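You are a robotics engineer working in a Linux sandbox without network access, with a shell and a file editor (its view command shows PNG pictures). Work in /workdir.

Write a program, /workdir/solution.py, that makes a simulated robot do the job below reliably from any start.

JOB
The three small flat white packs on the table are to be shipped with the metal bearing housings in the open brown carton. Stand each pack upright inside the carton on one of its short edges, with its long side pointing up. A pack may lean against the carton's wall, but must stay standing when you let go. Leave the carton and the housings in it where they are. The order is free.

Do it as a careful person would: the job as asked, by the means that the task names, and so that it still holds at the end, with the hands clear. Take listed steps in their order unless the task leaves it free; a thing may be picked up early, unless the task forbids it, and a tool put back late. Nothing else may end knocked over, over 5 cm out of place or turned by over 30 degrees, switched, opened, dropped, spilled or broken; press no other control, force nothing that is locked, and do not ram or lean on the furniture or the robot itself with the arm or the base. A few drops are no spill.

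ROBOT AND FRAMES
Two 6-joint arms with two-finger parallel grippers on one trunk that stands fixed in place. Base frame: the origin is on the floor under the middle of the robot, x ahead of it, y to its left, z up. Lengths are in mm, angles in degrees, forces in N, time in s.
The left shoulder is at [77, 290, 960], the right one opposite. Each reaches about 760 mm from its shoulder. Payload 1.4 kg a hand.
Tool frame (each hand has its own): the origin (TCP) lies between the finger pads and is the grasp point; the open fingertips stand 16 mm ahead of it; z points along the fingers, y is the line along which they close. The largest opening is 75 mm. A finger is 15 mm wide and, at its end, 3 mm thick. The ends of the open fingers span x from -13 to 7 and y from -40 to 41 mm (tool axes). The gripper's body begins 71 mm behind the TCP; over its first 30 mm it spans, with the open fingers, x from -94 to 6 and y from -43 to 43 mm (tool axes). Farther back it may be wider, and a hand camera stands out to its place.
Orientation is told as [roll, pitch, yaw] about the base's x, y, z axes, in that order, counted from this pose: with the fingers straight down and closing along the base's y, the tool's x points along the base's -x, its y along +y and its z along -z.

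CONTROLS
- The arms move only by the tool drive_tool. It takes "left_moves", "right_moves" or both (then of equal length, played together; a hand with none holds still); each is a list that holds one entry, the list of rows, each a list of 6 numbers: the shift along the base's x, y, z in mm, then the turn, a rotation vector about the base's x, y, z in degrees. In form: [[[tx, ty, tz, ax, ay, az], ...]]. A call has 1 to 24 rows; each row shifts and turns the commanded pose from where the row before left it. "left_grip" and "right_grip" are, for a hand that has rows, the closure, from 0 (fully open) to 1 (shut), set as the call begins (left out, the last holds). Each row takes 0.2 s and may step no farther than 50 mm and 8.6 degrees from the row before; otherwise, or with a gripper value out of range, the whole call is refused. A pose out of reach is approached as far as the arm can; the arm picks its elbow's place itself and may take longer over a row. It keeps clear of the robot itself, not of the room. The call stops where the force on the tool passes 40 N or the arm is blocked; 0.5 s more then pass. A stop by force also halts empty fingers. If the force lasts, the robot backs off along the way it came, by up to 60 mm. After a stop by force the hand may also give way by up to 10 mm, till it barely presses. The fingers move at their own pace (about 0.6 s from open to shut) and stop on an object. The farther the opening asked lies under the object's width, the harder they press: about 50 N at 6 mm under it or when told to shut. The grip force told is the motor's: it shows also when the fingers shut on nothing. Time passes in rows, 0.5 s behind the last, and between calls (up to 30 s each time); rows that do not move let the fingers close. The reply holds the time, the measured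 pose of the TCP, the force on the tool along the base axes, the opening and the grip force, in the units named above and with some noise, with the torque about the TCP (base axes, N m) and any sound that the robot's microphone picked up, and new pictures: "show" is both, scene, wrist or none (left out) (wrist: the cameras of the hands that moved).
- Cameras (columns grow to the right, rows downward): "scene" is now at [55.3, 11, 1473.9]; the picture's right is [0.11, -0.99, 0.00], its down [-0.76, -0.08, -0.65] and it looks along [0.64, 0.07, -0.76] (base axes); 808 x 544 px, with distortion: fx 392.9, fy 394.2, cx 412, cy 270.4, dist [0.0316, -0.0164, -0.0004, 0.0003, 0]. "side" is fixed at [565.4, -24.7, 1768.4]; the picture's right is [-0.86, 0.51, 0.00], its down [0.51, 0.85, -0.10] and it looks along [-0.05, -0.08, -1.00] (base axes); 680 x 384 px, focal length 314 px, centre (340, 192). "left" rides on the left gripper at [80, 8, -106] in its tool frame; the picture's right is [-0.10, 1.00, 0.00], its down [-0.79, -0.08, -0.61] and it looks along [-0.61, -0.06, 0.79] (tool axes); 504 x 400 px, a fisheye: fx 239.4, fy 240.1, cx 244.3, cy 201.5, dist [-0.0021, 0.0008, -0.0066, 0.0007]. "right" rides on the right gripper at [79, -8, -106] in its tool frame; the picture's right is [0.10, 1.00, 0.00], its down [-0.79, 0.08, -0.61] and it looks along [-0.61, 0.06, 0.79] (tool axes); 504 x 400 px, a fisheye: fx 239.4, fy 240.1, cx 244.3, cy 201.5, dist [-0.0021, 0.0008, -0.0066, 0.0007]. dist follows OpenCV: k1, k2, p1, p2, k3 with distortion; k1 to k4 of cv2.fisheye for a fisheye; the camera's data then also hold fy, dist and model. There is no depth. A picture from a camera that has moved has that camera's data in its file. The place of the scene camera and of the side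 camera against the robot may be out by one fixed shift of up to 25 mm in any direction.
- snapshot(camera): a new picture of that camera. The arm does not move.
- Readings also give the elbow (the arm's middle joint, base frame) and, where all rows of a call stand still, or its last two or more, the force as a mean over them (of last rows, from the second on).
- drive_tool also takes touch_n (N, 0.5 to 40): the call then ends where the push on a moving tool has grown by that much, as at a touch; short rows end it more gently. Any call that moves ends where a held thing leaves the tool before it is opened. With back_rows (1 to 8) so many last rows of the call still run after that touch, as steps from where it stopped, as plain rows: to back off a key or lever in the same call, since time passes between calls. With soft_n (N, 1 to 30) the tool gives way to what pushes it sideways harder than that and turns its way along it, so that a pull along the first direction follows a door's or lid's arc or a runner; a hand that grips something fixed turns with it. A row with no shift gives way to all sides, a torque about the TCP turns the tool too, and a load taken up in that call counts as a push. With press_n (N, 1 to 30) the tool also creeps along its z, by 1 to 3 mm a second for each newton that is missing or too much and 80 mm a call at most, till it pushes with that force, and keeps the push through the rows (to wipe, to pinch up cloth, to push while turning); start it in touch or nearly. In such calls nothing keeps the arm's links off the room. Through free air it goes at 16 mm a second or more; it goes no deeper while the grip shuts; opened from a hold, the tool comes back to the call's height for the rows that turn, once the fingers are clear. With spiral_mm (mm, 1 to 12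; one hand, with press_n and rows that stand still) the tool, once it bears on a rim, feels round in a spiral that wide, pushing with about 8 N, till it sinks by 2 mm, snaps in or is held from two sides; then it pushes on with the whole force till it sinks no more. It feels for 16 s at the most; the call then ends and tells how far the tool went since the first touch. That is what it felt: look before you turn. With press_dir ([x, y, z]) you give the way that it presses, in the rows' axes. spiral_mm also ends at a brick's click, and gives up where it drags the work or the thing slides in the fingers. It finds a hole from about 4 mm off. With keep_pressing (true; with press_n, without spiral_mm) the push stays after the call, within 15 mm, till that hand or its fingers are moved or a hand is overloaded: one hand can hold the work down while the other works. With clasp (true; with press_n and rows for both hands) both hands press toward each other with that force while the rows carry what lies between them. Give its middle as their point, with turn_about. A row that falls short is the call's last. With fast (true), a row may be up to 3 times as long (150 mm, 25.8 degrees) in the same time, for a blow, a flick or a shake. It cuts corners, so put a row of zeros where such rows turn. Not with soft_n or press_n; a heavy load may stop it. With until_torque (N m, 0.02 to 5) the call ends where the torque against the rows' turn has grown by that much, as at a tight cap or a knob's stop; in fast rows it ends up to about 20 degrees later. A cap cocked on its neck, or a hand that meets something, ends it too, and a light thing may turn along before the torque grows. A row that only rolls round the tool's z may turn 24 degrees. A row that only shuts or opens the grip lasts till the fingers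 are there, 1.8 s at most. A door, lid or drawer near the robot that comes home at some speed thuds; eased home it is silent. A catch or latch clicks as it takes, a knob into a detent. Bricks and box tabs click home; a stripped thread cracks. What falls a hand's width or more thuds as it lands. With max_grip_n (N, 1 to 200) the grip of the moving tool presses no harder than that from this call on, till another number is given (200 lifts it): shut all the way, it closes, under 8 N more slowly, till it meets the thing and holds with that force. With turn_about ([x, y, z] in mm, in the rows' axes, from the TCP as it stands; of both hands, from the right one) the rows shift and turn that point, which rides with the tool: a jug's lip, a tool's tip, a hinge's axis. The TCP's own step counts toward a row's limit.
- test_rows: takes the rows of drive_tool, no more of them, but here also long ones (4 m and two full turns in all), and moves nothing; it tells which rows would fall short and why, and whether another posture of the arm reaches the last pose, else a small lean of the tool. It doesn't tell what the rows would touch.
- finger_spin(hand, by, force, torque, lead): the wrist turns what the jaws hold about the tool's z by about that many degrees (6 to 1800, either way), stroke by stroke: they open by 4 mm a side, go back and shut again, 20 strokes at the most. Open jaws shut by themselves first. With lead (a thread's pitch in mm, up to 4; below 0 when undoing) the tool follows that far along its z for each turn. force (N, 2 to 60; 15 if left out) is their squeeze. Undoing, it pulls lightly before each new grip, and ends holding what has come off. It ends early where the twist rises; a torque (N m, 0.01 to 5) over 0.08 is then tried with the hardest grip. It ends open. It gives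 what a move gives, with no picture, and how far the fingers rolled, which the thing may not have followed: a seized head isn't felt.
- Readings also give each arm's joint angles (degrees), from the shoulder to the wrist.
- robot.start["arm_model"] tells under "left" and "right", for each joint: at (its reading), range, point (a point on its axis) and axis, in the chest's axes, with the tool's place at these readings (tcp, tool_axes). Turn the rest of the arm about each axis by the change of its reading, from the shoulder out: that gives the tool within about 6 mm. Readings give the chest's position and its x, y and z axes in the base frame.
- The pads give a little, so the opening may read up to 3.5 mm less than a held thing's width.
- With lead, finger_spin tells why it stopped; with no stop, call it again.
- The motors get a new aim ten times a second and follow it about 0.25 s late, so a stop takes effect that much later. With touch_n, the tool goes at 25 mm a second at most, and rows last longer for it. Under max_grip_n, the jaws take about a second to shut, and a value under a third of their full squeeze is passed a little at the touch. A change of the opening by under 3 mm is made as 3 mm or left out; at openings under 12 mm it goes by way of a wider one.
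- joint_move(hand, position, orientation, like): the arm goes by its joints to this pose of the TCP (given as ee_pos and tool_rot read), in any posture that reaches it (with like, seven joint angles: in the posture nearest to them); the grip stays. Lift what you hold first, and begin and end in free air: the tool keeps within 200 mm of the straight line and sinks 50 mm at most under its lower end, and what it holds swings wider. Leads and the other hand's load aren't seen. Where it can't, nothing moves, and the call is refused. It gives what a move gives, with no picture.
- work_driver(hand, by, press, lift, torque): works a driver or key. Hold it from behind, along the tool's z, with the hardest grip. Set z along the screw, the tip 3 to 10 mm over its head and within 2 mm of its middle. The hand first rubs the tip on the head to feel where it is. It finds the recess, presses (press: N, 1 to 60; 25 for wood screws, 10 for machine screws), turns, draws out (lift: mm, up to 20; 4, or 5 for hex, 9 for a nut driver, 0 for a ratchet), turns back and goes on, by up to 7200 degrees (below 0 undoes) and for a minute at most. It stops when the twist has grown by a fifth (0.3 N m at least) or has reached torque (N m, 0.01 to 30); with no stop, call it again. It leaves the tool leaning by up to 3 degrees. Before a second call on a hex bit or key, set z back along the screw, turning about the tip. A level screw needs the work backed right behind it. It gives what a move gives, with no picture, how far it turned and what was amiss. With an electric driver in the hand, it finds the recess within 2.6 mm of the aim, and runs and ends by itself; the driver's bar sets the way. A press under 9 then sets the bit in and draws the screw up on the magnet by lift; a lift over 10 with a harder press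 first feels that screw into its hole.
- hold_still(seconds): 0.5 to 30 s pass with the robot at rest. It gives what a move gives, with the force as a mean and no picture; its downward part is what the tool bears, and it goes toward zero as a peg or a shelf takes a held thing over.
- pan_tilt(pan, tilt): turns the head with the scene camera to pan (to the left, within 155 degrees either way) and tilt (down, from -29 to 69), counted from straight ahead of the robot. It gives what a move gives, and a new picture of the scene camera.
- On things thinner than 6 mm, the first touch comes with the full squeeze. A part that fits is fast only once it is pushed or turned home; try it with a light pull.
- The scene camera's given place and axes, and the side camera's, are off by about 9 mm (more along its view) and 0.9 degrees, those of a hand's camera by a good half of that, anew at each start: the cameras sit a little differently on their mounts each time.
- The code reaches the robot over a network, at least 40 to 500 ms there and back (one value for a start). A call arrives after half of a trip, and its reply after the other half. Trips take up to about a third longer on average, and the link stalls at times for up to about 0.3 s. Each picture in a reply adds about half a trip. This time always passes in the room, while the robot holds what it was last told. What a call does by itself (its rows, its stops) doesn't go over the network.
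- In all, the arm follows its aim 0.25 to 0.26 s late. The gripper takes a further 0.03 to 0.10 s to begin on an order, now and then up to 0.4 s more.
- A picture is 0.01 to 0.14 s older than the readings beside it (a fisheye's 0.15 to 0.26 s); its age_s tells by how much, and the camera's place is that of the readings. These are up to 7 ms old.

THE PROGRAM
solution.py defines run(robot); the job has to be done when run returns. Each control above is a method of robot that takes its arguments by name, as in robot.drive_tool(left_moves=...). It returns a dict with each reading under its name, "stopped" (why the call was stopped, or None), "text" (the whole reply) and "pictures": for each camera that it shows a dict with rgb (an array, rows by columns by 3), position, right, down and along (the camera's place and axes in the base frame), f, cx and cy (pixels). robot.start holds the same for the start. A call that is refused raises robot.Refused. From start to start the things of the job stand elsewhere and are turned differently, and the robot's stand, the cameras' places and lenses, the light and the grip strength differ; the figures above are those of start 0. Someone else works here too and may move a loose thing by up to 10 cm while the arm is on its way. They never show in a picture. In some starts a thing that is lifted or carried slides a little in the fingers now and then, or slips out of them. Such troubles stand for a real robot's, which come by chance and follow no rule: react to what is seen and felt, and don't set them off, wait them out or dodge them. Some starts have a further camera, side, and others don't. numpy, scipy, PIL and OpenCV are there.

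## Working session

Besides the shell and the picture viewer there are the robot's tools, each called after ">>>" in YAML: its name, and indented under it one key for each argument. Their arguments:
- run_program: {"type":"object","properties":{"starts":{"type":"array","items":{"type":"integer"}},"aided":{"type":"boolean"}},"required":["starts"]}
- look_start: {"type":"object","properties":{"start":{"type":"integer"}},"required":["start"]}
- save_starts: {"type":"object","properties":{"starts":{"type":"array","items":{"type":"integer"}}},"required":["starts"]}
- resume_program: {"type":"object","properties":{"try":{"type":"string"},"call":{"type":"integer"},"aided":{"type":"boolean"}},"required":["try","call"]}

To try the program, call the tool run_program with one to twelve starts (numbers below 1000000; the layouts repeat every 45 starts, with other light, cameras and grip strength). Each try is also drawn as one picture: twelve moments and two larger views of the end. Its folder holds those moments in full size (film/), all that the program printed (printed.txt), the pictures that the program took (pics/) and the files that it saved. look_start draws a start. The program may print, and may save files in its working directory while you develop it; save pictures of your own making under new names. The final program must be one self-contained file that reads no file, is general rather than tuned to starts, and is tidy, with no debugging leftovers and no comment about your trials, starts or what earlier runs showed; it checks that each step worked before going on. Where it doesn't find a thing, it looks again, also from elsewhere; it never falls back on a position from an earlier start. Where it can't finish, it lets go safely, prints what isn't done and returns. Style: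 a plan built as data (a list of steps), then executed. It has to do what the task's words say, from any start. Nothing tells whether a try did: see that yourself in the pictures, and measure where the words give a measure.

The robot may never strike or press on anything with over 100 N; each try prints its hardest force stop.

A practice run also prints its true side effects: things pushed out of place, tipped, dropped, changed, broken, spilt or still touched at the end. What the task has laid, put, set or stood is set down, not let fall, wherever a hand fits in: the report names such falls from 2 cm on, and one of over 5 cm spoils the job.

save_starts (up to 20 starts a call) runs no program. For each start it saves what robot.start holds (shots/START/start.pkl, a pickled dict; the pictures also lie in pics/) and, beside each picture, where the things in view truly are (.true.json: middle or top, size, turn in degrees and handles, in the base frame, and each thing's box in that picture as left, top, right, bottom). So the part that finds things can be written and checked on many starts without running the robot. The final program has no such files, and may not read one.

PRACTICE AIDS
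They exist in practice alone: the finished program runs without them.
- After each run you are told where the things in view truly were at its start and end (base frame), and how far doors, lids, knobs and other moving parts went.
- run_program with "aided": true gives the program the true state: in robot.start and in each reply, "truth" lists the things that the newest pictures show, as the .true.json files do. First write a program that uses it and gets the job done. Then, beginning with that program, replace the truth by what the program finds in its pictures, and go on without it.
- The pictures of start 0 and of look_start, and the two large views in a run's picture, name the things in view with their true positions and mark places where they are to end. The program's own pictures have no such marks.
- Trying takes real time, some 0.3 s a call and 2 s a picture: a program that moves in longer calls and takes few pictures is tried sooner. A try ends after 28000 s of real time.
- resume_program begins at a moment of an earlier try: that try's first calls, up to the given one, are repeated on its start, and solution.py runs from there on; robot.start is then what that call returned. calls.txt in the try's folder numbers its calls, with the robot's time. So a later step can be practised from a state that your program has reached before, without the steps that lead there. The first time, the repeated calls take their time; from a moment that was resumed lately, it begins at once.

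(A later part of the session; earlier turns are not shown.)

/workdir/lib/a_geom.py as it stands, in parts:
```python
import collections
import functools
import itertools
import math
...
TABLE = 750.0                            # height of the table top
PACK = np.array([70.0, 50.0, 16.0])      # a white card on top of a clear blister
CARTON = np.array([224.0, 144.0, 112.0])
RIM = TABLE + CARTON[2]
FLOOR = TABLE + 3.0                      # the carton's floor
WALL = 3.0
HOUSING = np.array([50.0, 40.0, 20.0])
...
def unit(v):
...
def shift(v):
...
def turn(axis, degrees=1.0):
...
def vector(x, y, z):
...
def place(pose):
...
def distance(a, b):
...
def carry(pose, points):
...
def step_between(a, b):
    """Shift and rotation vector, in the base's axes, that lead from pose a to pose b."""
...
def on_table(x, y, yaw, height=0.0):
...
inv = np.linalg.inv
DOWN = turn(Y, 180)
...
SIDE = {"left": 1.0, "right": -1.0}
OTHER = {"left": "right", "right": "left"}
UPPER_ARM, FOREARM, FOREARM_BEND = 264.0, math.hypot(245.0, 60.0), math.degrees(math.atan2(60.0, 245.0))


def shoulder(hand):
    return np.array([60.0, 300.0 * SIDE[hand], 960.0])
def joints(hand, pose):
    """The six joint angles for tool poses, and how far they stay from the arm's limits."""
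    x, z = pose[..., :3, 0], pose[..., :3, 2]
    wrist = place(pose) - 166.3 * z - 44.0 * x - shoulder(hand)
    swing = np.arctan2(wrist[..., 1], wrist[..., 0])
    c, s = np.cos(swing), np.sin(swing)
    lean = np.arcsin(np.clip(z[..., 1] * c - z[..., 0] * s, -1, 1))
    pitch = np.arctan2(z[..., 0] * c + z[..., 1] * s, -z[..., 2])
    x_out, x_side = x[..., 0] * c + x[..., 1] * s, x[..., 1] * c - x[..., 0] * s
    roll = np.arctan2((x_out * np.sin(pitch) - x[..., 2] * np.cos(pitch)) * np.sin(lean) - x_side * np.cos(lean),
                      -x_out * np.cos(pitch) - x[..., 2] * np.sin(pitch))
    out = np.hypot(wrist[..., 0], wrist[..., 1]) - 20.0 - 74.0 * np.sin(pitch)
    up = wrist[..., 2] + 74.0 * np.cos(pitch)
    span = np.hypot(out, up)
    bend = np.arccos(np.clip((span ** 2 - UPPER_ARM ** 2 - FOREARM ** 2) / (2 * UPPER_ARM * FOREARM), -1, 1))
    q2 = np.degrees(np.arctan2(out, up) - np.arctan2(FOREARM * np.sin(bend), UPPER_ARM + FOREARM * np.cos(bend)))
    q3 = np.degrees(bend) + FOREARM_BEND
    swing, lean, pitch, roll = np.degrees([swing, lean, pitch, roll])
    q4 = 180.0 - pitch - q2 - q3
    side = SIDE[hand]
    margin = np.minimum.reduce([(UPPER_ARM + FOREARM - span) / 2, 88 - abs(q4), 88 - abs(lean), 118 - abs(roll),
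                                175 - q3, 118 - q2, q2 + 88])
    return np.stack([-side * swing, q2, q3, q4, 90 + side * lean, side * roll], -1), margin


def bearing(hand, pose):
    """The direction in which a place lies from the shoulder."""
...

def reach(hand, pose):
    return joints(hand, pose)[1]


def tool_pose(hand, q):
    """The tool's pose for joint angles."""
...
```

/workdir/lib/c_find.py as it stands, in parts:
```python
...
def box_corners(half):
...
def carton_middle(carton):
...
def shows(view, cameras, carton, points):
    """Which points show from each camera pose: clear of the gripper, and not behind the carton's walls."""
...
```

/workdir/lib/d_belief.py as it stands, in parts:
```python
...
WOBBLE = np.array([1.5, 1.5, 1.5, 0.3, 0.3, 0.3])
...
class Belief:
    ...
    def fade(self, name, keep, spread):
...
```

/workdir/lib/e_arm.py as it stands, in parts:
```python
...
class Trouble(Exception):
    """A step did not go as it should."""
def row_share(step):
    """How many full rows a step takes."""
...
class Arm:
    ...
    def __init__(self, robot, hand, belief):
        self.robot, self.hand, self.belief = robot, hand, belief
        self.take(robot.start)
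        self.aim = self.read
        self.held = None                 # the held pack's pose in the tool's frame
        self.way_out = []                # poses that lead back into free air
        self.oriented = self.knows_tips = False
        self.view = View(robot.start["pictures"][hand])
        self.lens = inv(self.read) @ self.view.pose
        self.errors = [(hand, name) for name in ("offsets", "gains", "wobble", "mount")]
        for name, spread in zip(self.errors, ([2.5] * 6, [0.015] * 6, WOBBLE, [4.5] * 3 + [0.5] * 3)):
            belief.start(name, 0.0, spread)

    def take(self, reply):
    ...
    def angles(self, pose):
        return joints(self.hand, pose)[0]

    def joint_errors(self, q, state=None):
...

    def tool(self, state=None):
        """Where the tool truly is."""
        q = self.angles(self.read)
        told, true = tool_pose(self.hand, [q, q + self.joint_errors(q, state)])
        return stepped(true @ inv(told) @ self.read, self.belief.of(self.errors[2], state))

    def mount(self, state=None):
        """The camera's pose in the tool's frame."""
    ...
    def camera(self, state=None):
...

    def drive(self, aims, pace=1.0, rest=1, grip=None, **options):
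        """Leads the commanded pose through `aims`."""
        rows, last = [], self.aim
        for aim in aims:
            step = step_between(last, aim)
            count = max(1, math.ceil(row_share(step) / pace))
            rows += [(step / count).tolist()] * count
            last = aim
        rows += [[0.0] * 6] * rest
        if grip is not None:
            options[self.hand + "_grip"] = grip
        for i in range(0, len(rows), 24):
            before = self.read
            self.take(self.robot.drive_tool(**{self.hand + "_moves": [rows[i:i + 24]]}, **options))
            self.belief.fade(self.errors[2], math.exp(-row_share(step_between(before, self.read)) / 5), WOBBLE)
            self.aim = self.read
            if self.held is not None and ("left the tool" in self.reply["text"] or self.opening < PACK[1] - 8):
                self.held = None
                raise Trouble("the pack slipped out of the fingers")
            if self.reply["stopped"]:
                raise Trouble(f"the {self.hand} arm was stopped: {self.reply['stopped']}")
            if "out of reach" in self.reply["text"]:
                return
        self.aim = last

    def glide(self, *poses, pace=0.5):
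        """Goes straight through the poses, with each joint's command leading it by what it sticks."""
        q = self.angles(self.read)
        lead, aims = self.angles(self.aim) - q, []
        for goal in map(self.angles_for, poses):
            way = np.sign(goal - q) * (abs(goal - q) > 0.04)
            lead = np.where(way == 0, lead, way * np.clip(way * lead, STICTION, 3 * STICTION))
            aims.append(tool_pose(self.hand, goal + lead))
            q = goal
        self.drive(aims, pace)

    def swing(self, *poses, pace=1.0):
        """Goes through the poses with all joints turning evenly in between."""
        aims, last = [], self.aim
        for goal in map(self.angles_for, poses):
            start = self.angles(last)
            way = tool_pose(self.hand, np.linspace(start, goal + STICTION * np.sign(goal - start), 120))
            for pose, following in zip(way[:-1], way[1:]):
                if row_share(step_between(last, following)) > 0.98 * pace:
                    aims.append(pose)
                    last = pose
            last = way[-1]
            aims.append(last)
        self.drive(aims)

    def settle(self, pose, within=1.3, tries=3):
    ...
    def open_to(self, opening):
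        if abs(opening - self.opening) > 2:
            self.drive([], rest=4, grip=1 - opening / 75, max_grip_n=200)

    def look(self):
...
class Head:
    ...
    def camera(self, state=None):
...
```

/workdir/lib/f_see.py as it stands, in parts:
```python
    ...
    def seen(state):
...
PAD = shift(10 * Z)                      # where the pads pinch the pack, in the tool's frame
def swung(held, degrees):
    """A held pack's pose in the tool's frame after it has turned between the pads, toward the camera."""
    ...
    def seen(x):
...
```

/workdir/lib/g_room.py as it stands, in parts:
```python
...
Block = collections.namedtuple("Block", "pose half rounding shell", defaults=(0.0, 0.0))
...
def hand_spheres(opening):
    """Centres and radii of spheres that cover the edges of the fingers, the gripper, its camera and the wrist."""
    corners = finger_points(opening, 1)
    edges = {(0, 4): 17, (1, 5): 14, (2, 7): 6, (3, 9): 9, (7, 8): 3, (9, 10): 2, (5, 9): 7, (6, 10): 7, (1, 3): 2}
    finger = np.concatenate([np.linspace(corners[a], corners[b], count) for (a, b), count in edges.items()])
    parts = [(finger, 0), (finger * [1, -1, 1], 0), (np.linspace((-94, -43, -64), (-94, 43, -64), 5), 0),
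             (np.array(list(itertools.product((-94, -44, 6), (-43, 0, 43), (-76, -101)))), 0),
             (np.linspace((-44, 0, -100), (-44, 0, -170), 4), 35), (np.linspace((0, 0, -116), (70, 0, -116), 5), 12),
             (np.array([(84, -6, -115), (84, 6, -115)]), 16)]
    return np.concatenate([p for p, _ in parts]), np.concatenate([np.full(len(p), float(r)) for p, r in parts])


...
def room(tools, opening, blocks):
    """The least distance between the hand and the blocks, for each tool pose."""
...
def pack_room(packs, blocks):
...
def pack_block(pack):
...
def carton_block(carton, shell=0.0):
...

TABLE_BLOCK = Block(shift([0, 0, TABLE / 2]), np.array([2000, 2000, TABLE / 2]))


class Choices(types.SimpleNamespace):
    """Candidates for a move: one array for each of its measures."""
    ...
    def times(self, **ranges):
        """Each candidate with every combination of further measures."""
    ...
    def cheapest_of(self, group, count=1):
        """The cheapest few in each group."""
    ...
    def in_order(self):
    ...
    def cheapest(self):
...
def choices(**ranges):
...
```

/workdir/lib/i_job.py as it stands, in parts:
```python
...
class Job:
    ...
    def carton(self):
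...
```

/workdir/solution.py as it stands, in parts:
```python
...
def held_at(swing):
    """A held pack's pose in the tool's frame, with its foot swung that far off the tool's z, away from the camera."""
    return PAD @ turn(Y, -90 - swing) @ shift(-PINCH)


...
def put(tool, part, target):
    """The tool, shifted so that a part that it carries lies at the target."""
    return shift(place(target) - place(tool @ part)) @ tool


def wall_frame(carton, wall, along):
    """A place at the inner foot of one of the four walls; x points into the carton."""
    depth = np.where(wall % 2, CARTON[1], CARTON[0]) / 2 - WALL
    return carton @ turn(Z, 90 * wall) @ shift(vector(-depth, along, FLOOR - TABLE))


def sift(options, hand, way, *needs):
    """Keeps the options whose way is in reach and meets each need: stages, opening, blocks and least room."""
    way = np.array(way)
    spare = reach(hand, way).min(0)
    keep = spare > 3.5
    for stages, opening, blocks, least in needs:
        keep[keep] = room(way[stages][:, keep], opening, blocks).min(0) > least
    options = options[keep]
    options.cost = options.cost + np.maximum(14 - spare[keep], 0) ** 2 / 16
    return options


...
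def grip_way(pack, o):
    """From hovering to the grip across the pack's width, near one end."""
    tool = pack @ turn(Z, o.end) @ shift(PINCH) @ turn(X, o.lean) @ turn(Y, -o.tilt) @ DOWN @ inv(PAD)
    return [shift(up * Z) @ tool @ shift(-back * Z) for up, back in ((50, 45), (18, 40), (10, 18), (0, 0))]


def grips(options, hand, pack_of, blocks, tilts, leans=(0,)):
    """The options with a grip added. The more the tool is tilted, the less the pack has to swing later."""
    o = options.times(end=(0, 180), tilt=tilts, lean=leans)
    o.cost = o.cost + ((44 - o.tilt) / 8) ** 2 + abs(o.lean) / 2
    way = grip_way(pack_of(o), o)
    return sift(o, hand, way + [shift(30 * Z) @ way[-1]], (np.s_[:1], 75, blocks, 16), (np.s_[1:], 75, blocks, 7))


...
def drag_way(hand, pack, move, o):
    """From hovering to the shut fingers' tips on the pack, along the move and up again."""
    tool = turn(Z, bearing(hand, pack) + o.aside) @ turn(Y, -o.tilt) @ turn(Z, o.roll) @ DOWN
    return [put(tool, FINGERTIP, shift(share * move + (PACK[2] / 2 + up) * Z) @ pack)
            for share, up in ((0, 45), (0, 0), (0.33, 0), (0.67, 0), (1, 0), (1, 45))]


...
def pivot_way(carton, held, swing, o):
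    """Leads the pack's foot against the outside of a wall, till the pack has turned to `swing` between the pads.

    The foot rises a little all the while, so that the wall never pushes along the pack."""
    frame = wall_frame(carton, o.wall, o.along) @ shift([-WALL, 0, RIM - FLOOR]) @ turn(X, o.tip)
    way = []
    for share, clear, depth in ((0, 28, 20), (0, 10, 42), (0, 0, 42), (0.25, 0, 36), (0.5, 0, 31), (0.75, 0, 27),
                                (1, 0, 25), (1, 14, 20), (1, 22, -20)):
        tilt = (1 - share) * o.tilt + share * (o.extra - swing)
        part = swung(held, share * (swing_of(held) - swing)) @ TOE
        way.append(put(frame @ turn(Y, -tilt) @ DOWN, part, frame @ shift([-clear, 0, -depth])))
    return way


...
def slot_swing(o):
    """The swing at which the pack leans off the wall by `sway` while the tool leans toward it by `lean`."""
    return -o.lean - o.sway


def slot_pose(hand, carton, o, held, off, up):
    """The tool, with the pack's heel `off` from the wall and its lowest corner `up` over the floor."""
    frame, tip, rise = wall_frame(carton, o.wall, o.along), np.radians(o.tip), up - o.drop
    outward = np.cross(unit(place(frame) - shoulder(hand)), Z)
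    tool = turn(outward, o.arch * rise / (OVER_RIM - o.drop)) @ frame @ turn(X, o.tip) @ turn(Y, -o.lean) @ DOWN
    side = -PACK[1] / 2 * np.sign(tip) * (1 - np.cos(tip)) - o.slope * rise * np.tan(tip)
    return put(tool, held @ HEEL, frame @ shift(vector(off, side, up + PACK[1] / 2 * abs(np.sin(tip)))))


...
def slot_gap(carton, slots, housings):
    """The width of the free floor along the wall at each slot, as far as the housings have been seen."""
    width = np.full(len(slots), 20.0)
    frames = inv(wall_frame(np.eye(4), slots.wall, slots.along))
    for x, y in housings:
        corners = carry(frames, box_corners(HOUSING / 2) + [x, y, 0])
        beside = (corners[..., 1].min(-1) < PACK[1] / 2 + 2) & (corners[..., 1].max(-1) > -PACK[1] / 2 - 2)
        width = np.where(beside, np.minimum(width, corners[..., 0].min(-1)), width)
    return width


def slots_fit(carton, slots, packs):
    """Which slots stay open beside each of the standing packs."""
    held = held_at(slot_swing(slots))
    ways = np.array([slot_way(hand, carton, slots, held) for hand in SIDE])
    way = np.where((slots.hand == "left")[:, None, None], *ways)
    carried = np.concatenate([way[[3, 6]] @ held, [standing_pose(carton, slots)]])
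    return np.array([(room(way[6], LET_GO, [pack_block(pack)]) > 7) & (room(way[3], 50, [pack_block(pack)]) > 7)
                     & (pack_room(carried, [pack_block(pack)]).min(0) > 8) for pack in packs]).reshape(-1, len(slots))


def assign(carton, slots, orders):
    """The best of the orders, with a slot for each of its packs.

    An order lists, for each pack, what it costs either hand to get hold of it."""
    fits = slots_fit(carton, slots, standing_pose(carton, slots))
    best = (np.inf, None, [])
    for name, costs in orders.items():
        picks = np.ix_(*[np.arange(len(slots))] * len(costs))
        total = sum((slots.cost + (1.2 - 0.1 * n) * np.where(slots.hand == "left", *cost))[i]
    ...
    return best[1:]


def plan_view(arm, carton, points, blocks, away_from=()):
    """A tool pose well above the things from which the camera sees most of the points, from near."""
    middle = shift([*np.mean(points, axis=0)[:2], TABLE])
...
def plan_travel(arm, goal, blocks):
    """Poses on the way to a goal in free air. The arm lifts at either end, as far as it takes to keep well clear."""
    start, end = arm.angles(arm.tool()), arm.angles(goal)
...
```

View /workdir/v/a.png

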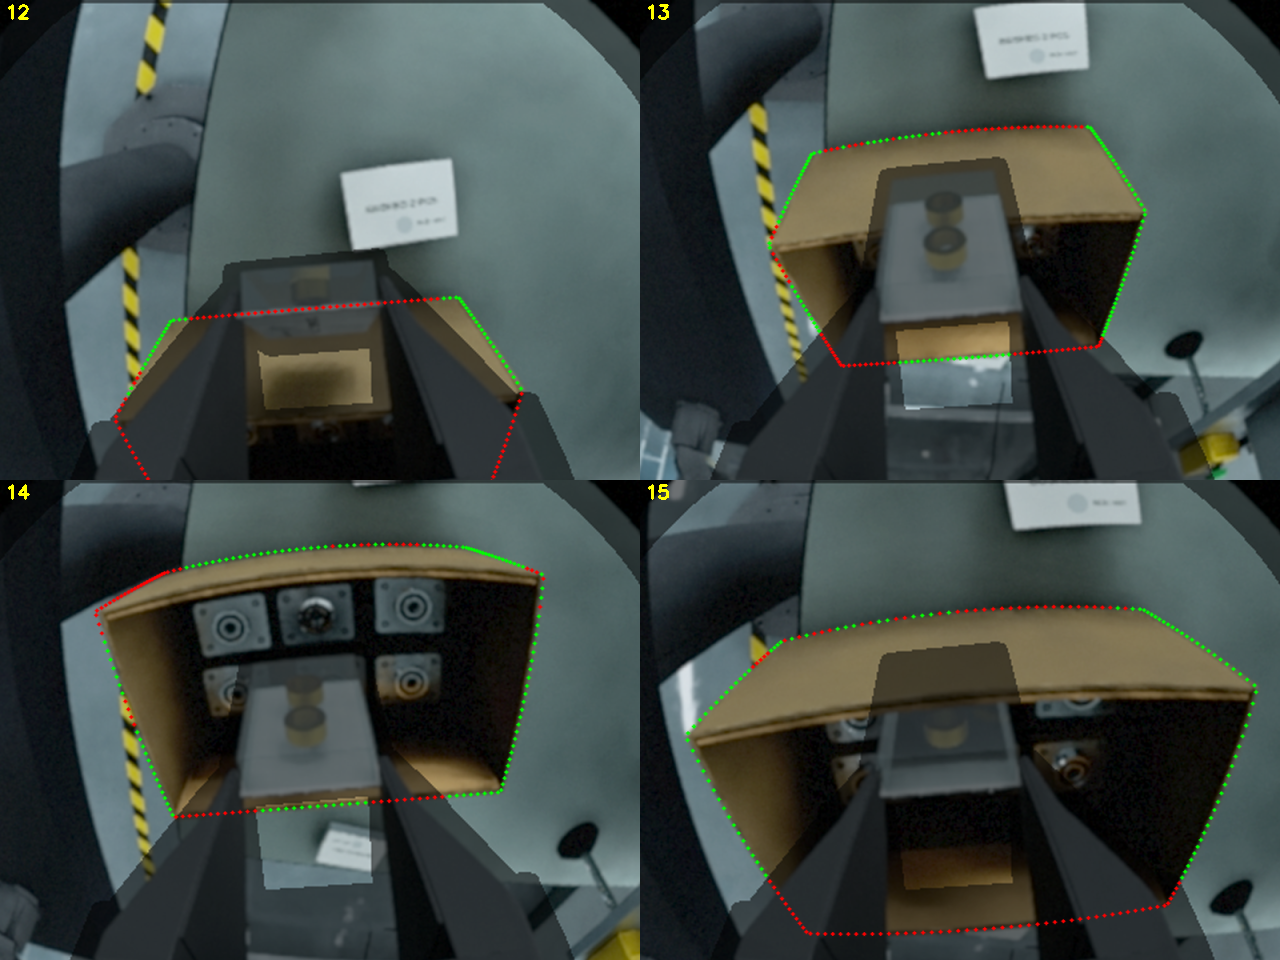

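```bash
cd /workdir && cp -r lib lib_v1 && python - <<'E'
import re
def sub(f,a,b,n=1):
    s=open(f).read(); assert s.count(a)>=1,(f,a); 
    if n==1: assert s.count(a)==1,(f,a,s.count(a))
    open(f,'w').write(s.replace(a,b))
f='lib/a_geom.py'
sub(f,'''math.degrees(math.atan2(60.0, 245.0))

''','''math.degrees(math.atan2(60.0, 245.0))
LIMITS = np.array([[-148, -88, 29, -88, 2, -118], [173, 118, 175, 88, 178, 118]])

''')
sub(f,'''"""The six joint angles for tool poses, and how far they stay from the arm's limits."""''','''"""The six joint angles for tool poses; for a pose that is too far, those of the stretched arm."""''')
sub(f,'''    q4 = 180.0 - pitch - q2 - q3
    side = SIDE[hand]
    margin = np.minimum.reduce([(UPPER_ARM + FOREARM - span) / 2, 88 - abs(q4), 88 - abs(lean), 118 - abs(roll),
                                175 - q3, 118 - q2, q2 + 88])
    return np.stack([-side * swing, q2, q3, q4, 90 + side * lean, side * roll], -1), margin
''','''    side = SIDE[hand]
    return np.stack([-side * swing, q2, q3, 180.0 - pitch - q2 - q3, 90 + side * lean, side * roll], -1)
''')
sub(f,'''def reach(hand, pose):
    return joints(hand, pose)[1]


''','')
f='lib/e_arm.py'
sub(f,'''        self.way_out = []                # poses that lead back into free air
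''','''        self.squeeze = 200.0             # the hardest that the fingers may press
        self.way_out = []                # poses that lead back into free air
        self.setbacks = []               # tool poses at which a step has failed
''')
sub(f,'''        return joints(self.hand, pose)[0]
''','''        return joints(self.hand, pose)
''')
sub(f,'''    def tool(self, state=None):''','''    def reach(self, poses):
        """By how many degrees the joints stay within their limits."""
        q = self.angles(poses)
        q = q - self.joint_errors(q) * (q[..., 2:3] > FOREARM_BEND + 1)
        return np.minimum(q - LIMITS[0], LIMITS[1] - q).min(-1)

    def tool(self, state=None):''')
s=open(f).read()
a=s.index('    def drive('); b=s.index('    def glide(')
s=s[:a]+'''    def drive(self, aims, pace=1.0, rest=1, grip=None):
        """Leads the commanded pose through `aims`."""
        rows = []
        for aim in aims:
            step = step_between(self.aim, aim)
            count = max(1, math.ceil(row_share(step) / pace))
            rows += [(step / count).tolist()] * count
            self.aim = aim
        rows += [[0.0] * 6] * rest
        options = {"max_grip_n": self.squeeze} | ({} if grip is None else {self.hand + "_grip": grip})
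        for i in range(0, len(rows), 24):
            before = self.read
            reply = self.robot.drive_tool(**{self.hand + "_moves": [rows[i:i + 24]]}, **options)
            self.take(reply)
            self.belief.fade(self.errors[2], math.exp(-row_share(step_between(before, self.read)) / 5), WOBBLE)
            cut_short = reply["stopped"] or "out of reach" in reply["text"]
            slipped = self.held is not None and ("left the tool" in reply["text"] or self.opening < PACK[1] - 8)
            if cut_short or slipped:
                self.anchor()
            if slipped:
                self.held = None
                raise Trouble("the pack slipped out of the fingers")
            if reply["stopped"]:
                raise Trouble(f"the {self.hand} arm was stopped: {reply['stopped']}")
            if cut_short:
                return

    def anchor(self):
        """Sets the commanded pose to the present one."""
        self.aim = self.read
        position, orientation, like = (self.reply[self.hand + key] for key in ("_ee_pos", "_tool_rot", "_joint angles"))
        with contextlib.suppress(self.robot.Refused):
            self.take(self.robot.joint_move(hand=self.hand, position=position, orientation=orientation, like=like))

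'''+s[b:]
open(f,'w').write(s)
sub(f,'''            last = way[-1]
            aims.append(last)
        self.drive(aims)
''','''            last = way[-1]
            aims += [last, last]
        self.drive(aims, rest=0)
''')
sub(f,'''        if abs(opening - self.opening) > 2:
            self.drive([], rest=4, grip=1 - opening / 75, max_grip_n=200)
''','''        self.held, self.squeeze = None, 200.0
        if abs(opening - self.opening) > 2:
            self.drive([], rest=4, grip=1 - opening / 75)
''')
sub('lib/a_geom.py','import collections\n','import collections\nimport contextlib\n')
f='lib/g_room.py'
sub(f,'''             (np.array([(84, -6, -115), (84, 6, -115)]), 16)]''','''             (np.array([(84, -6, -115), (84, 6, -115)]), 16), (np.array([(-44, 0, -205), (-44, 0, -240)]), 42)]''')
sub(f,'''np.array([2000, 2000, TABLE / 2]))
''','''np.array([2000, 2000, TABLE / 2]))
TRUNK = [Block(shift(800 * Z), np.array([170, 560, 72])), Block(shift(1100 * Z), 400 * Z, 60),
         *(Block(shift(shoulder(hand)), 80 * Z, 75) for hand in SIDE)]
''')
E
cat > lib/h_plan.py <<'E'


# ----------------------------------------------------------------------------- choosing the moves

PINCH = np.array([-26.0, 0.0, 3.0])      # where the pads take a pack, in its own frame; x runs on to its foot
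HEEL, TOE = shift([35, 0, -8]), shift([35, 0, 8])
FINGERTIP = shift([7, 0, 16])
LET_GO = 59.0                            # the opening at which a pack is let go in the carton
OVER_RIM = RIM - FLOOR + 17
ALL = np.s_[:]


def held_at(swing):
    """A held pack's pose in the tool's frame, with its foot swung that far off the tool's z, away from the camera."""
    return PAD @ turn(Y, -90 - swing) @ shift(-PINCH)


def swing_of(held):
    return math.degrees(math.atan2(-held[0, 0], held[2, 0]))


def put(tool, part, target):
    """The tool, shifted so that a part that it carries lies at the target."""
    return shift(place(target) - place(tool @ part)) @ tool


def wall_frame(carton, wall, along):
    """A place at the inner foot of one of the four walls; x points into the carton."""
    depth = np.where(wall % 2, CARTON[1], CARTON[0]) / 2 - WALL
    return carton @ turn(Z, 90 * wall) @ shift(vector(-depth, along, FLOOR - TABLE))


def sift(options, arm, way, *needs):
    """Keeps the options whose way is in reach and meets each need: stages, opening, blocks and least room.

    Ways near the joints' limits cost more, and so do ways through poses at which a step has failed."""
    way = np.array(way)
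    spare = arm.reach(way).min(0)
    keep = spare > 3.5
    for stages, opening, blocks, least in needs:
        keep[keep] = room(way[stages][:, keep], opening, blocks).min(0) > least
    near = keep & (way[..., 0, 3].min(0) < 400)
    keep[near] = room(way[:, near], 75, TRUNK).min(0) > 18
    options, way = options[keep], way[:, keep]
    options.cost = options.cost + np.maximum(14 - spare[keep], 0) ** 2 / 16
    for pose in arm.setbacks:
        apart = np.maximum(distance(way, pose), distance(way @ arm.lens, pose @ arm.lens)).min(0)
        options.cost = options.cost + 8 * np.maximum(1 - apart / 80, 0)
    return options


def grip_way(pack, o):
    """From hovering to the grip across the pack's width, near one end."""
    tool = pack @ turn(Z, o.end) @ shift(PINCH) @ turn(X, o.lean) @ turn(Y, -o.tilt) @ DOWN @ inv(PAD)
    return [shift(up * Z) @ tool @ shift(-back * Z) for up, back in ((50, 45), (18, 40), (10, 18), (0, 0))]


def grips(options, arm, pack_of, blocks, tilts, leans=(0,)):
    """The options with a grip added. The more the tool is tilted, the less the pack has to swing later."""
    o = options.times(end=(0, 180), tilt=tilts, lean=leans)
    o.cost = o.cost + ((44 - o.tilt) / 8) ** 2 + abs(o.lean) / 2
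    way = grip_way(pack_of(o), o)
    return sift(o, arm, way + [shift(30 * Z) @ way[-1]], (np.s_[:1], 75, blocks, 16), (np.s_[1:], 75, blocks, 7))


def plan_grip(arm, pack, blocks):
    return grips(choices(), arm, lambda o: pack, blocks, np.arange(0, 49, 4), (-4, 0, 4)).cheapest()


def drag_way(arm, pack, move, o):
    """From hovering to the shut fingers' tips on the pack, along the move and up again."""
    tool = turn(Z, bearing(arm.hand, pack) + o.aside) @ turn(Y, -o.tilt) @ turn(Z, o.roll) @ DOWN
    return [put(tool, FINGERTIP, shift(share * move + (PACK[2] / 2 + up) * Z) @ pack)
            for share, up in ((0, 45), (0, 0), (0.33, 0), (0.67, 0), (1, 0), (1, 45))]


def plan_drag(arm, pressers, pack, blocks, table):
    """A move that draws the pack to where the arm can grip it, and a way for an arm to press on it meanwhile."""
    def move_of(o):
        return place(turn(Z, o.toward) @ shift(vector(o.length, 0, 0)))

    o = choices(length=np.arange(20, 241, 15), toward=np.arange(0, 360, 15))
    o.cost = 7 + o.length / 30
    sweep = np.array([shift(share * move_of(o)) @ pack for share in np.linspace(0.15, 1, 7)])
    least = min(pack_room(pack, blocks), 14)
    o = o[(pack_room(sweep, blocks).min(0) > least - 1) & (table.margin(sweep[-1]) > min(table.margin(pack), 45) - 1)]
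    o = grips(o, arm, lambda o: shift(move_of(o)) @ pack, blocks, (8, 18, 28, 36, 44))
    for target in o.cheapest_of(o.length * 360 + o.toward).in_order()[:25]:
        for presser in pressers:
            press = choices(aside=(-30, -15, 0, 15, 30), tilt=np.arange(4, 59, 6), roll=(-90, -60, -30, 0, 30, 60, 90))
            press = press[press.tilt <= 36 + abs(press.roll) / 4]
            press.cost = (press.tilt / 20) ** 2 + abs(press.roll) / 60 + abs(press.aside) / 30
            press = sift(press, presser, drag_way(presser, pack, move_of(target), press), (ALL, 0, blocks, 14))
            if len(press):
                return types.SimpleNamespace(cost=target.cost, move=move_of(target), arm=presser,
                                             press=press.cheapest())
    return None


def plan_handover(giver, tilt, taker, blocks, table):
    """A place on the table at which one arm can lay a pack down and an arm can grip it well."""
    def pack_of(o):
        return on_table(o.x, o.y, o.yaw, PACK[2] / 2)

    o = choices(x=np.arange(280, 700, 30), y=np.arange(-600, 601, 30), yaw=np.arange(0, 360, 15))
    o = o[table.margin(pack_of(o)) > 60]
    o = o[pack_room(pack_of(o), blocks) > 25]
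    o = sift(o, giver, grip_way(pack_of(o), types.SimpleNamespace(end=0, lean=0, tilt=tilt)), (ALL, 75, blocks, 16))
    o.cost = o.cost + np.maximum(100 - table.margin(pack_of(o)), 0) / 20
    best = grips(o, taker, pack_of, blocks, (28, 36, 44)).cheapest()
    return best and types.SimpleNamespace(cost=best.cost, pack=pack_of(best))


def pivot_way(carton, held, swing, o):
    """Leads the pack's foot against the outside of a wall, till the pack has turned to `swing` between the pads.

    The foot rises a little all the while, so that the wall never pushes along the pack."""
    frame = wall_frame(carton, o.wall, o.along) @ shift([-WALL, 0, RIM - FLOOR]) @ turn(X, o.tip)
    way = []
    for share, clear, depth in ((0, 28, 20), (0, 10, 42), (0, 0, 42), (0.25, 0, 36), (0.5, 0, 31), (0.75, 0, 27),
                                (1, 0, 25), (1, 14, 20), (1, 22, -20)):
        tilt = (1 - share) * o.tilt + share * (o.extra - swing)
        part = swung(held, share * (swing_of(held) - swing)) @ TOE
        way.append(put(frame @ turn(Y, -tilt) @ DOWN, part, frame @ shift([-clear, 0, -depth])))
    return way


def plan_pivot(arm, carton, held, swing, blocks):
    o = choices(wall=range(4), along=np.arange(-72, 73, 24), tip=np.arange(-48, 49, 12), tilt=np.arange(-24, 61, 8),
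                extra=(0, 12, 24))
    rise = swing_of(held) + o.tilt
    o.cost = (np.maximum(rise - 40, 0) / 10) ** 2 + (o.tip / 24) ** 2 + o.extra / 10 + abs(o.along) / 72
    o = o[((o.wall % 2 == 1) | (abs(o.along) < 30)) & (rise < 78) & (rise >= o.extra) & (o.extra - swing < 62)]
    o = o[arm.reach(pivot_way(carton, held, swing, o)[-1]) > 3.5]
    way = pivot_way(carton, held, swing, o)
    o.cost = o.cost + abs(arm.angles(way[0])[..., 5]) / 60
    others = blocks + [TABLE_BLOCK]
    o = sift(o, arm, way, (np.s_[::2], 50, [carton_block(carton)], 7), (np.s_[::4], 50, others, 20))
    return o[pack_room(np.array(pivot_way(carton, held, swing, o))[:2] @ held, others).min(0) > 12].cheapest()


def slot_swing(o):
    """The swing at which the pack leans off the wall by `sway` while the tool leans toward it by `lean`."""
    return -o.lean - o.sway


def slot_pose(arm, carton, o, held, off, up):
    """The tool, with the pack's heel `off` from the wall and its lowest corner `up` over the floor."""
    frame, tip, rise = wall_frame(carton, o.wall, o.along), np.radians(o.tip), up - o.drop
    outward = np.cross(unit(place(frame) - shoulder(arm.hand)), Z)
    tool = turn(outward, o.arch * rise / (OVER_RIM - o.drop)) @ frame @ turn(X, o.tip) @ turn(Y, -o.lean) @ DOWN
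    side = -PACK[1] / 2 * np.sign(tip) * (1 - np.cos(tip)) - o.slope * rise * np.tan(tip)
    return put(tool, held @ HEEL, frame @ shift(vector(off, side, up + PACK[1] / 2 * abs(np.sin(tip)))))


def slot_way(arm, carton, o, held):
    """Over the rim, down with the foot along the wall into the gap beside the housings, off the wall, down, out."""
    low, off = np.maximum(o.drop, 10), 1 - o.drop / 6
    stages = ((o.inward, OVER_RIM), (0.7 * o.inward, 100), (0.4 * o.inward, 75), (3, 52), (-4, 34), (-4, low),
              (off, low), (off, o.drop))
    way = [slot_pose(arm, carton, o, held, off, up) for off, up in stages]
    return way + [way[-1] @ shift(-35 * Z)]


def standing_pose(carton, o):
    return wall_frame(carton, o.wall, o.along) @ shift([12, 0, PACK[0] / 2]) @ turn(Y, 90)


def find_slots(arm, carton):
    """For each place along the walls, the gentlest way for the arm to stand a pack there."""
    walls = [Block(carton_middle(carton), CARTON / 2 + [20, 20, 0], 0.0, WALL + 20)]
    o = choices(wall=range(4), along=np.arange(-72, 73, 6), tip=np.arange(-30, 31, 6), lean=np.arange(-4, 37, 4),
                sway=(11, 15, 19, 23), drop=(0, 9, 16, 28))
    o.cost = (o.tip / 10) ** 2 + (o.lean / 20) ** 2 + ((o.sway - 11) / 3) ** 2 + (o.drop / 7) ** 2
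    o = o[(o.wall % 2 == 1) | (abs(o.along) < 40)].times(arch=(0,), slope=(0,))
    o = o[arm.reach(slot_pose(arm, carton, o, held_at(slot_swing(o)), 0, o.drop)) > 3.5]
    o = o.cheapest_of(o.wall * 1000 + o.along, 300)
    held = held_at(slot_swing(o))
    way = [slot_pose(arm, carton, o, held, off, up) for off, up in ((0, o.drop), (-4, np.maximum(o.drop, 10)))]
    o = sift(o, arm, way, (np.s_[:1], LET_GO, walls, 3.5), (np.s_[1:], 50, walls, 2))
    o = o.cheapest_of(o.wall * 1000 + o.along, 12).times(arch=(0, 10, 20, 30, 40), slope=(0, 0.5, 1), inward=(14, 28))
    o.cost = o.cost + o.arch / 40 + o.inward / 100
    o = o[arm.reach(np.array(slot_way(arm, carton, o, held_at(slot_swing(o))))).min(0) > 3.5]
    o = o.cheapest_of(o.wall * 1000 + o.along, 60)
    held = held_at(slot_swing(o))
    way = np.array(slot_way(arm, carton, o, held))
    clear = np.minimum(room(way[1:5], 50, walls).min(0) + 2, pack_room(way[:3] @ held, walls).min(0))
    o.cost = o.cost + np.maximum(10 - clear, 0) / 4
    o = o[clear > 4]
    return o.cheapest_of(o.wall * 1000 + o.along).times(hand=(arm.hand,))


def slot_gap(slots, housings):
    """The width of the free floor along the wall at each slot, as far as the housings have been seen."""
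    width = np.full(len(slots), 20.0)
    frames = inv(wall_frame(np.eye(4), slots.wall, slots.along))
    for x, y in housings:
        corners = carry(frames, box_corners(HOUSING / 2) + [x, y, 0])
        beside = (corners[..., 1].min(-1) < PACK[1] / 2 + 2) & (corners[..., 1].max(-1) > -PACK[1] / 2 - 2)
        width = np.where(beside, np.minimum(width, corners[..., 0].min(-1)), width)
    return width


def slots_fit(arms, carton, slots, packs):
    """Which slots stay open beside each of the standing packs."""
    held = held_at(slot_swing(slots))
    ways = np.array([slot_way(arms[hand], carton, slots, held) for hand in SIDE])
    way = np.where((slots.hand == "left")[:, None, None], *ways)
    carried = np.concatenate([way[[3, 7]] @ held, [standing_pose(carton, slots)]])
    return np.array([(room(way[7], LET_GO, [pack_block(pack)]) > 7) & (room(way[3], 50, [pack_block(pack)]) > 7)
                     & (pack_room(carried, [pack_block(pack)]).min(0) > 8) for pack in packs]).reshape(-1, len(slots))


def assign(slots, fits, orders):
    """The best of the orders, with a slot for each of its packs.

    An order lists, for each pack, what it costs either hand to get hold of it."""
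    best = (np.inf, None, [])
    for name, costs in orders.items():
        picks = np.ix_(*[np.arange(len(slots))] * len(costs))
        total = sum((slots.cost + (1.2 - 0.1 * n) * np.where(slots.hand == "left", *cost))[i]
                    for n, (cost, i) in enumerate(zip(costs, picks)))
        total = total + sum(300.0 * ~fits[i, j] for i, j in itertools.combinations(picks, 2))
        if total.size and total.min() < best[0]:
            best = (total.min(), name, [slots[[i]].cheapest() for i in np.unravel_index(total.argmin(), total.shape)])
    return best[1:]


def plan_view(arm, carton, points, blocks, away_from=()):
    """A tool pose well above the things from which the camera sees most of the points, from near."""
    middle = shift([*np.mean(points, axis=0)[:2], TABLE])
    o = choices(out=np.arange(-210, 61, 30), aside=(-60, -30, 0, 30, 60), up=(250, 290, 330, 370),
                tilt=range(0, 49, 12), lean=(-16, 0, 16), roll=(-90, -45, 0, 45, 90))
    frame = middle @ turn(Z, bearing(arm.hand, middle))
    o.tool = put(frame @ turn(Y, -o.tilt) @ turn(X, o.lean) @ turn(Z, o.roll) @ DOWN, arm.mount(),
                 frame @ shift(vector(o.out, o.aside, o.up)))
    o.cost = o.up / 100 + abs(o.roll) / 180 + abs(o.lean) / 32 + np.hypot(o.out, o.aside) / 200
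    o = o[o.tool[:, 2, 3] > RIM + 45]
    o = sift(o, arm, [o.tool], (ALL, 75, blocks, 45))
    if not len(o):
        raise Trouble(f"the {arm.hand} hand's camera cannot get near enough")
    o.cost = o.cost - 20 * shows(arm.view, o.tool @ arm.mount(), carton, points).mean(-1)
    for pose in away_from:
        o.cost = o.cost + np.maximum(70 - distance(o.tool, pose), 0) / 5
    return o.cheapest().tool


def lifted(arm, pose):
    """Joint angles for a pose and for poses above it, with the arm more or less drawn in."""
    o = choices(up=(0, 45, 90, 140, 200), back=(0, -45, 50, 110))
    poses = shift(carry(turn(Z, bearing(arm.hand, pose)), vector(-o.back, 0, o.up))) @ pose
    return np.vstack([arm.angles(pose), np.clip(arm.angles(poses[1:]), LIMITS[0] + 12, LIMITS[1] - 12)])


def plan_travel(arm, goal, blocks):
    """Poses on the way to a goal in free air. The arm lifts at either end, as far as it takes to keep well clear."""
    def leg(a, b):
        way = tool_pose(arm.hand, np.linspace(a, b, 2 + int(abs(b - a).max() / 2.5)))
        clear = np.minimum(room(way, arm.opening, blocks), room(way, arm.opening, TRUNK) + 6)
        if arm.held is not None:
            clear = np.minimum(clear, pack_room(way @ arm.held, blocks))
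        tightness = np.maximum(36 - np.minimum(clear[1:], clear[:-1]), 0) ** 3 / 400
        return abs(b - a).max() * (1 + tightness.mean()), clear

    firsts, lasts = lifted(arm, arm.tool()), lifted(arm, goal)
    ups, downs = [leg(firsts[0], q) for q in firsts], [leg(q, lasts[0]) for q in lasts]
    least = min(14, ups[0][1][0] - 3, downs[0][1][0] - 3)
    best = (np.inf, None)
    for i, j in sorted(np.ndindex(len(ups), len(downs)), key=lambda pair: ups[pair[0]][0] + downs[pair[1]][0]):
        if ups[i][0] + downs[j][0] + abs(firsts[i] - lasts[j]).max() < best[0]:
            costs, clear = zip(ups[i], leg(firsts[i], lasts[j]), downs[j])
            if sum(costs) < best[0] and np.concatenate(clear).min() > least:
                best = (sum(costs), [tool_pose(arm.hand, q) for q, n in ((firsts[i], i), (lasts[j], j)) if n])
    if best[1] is None:
        raise Trouble(f"there is no clear way for the {arm.hand} arm")
    return best[1] + [goal]
E
```

```text
(no output)
```

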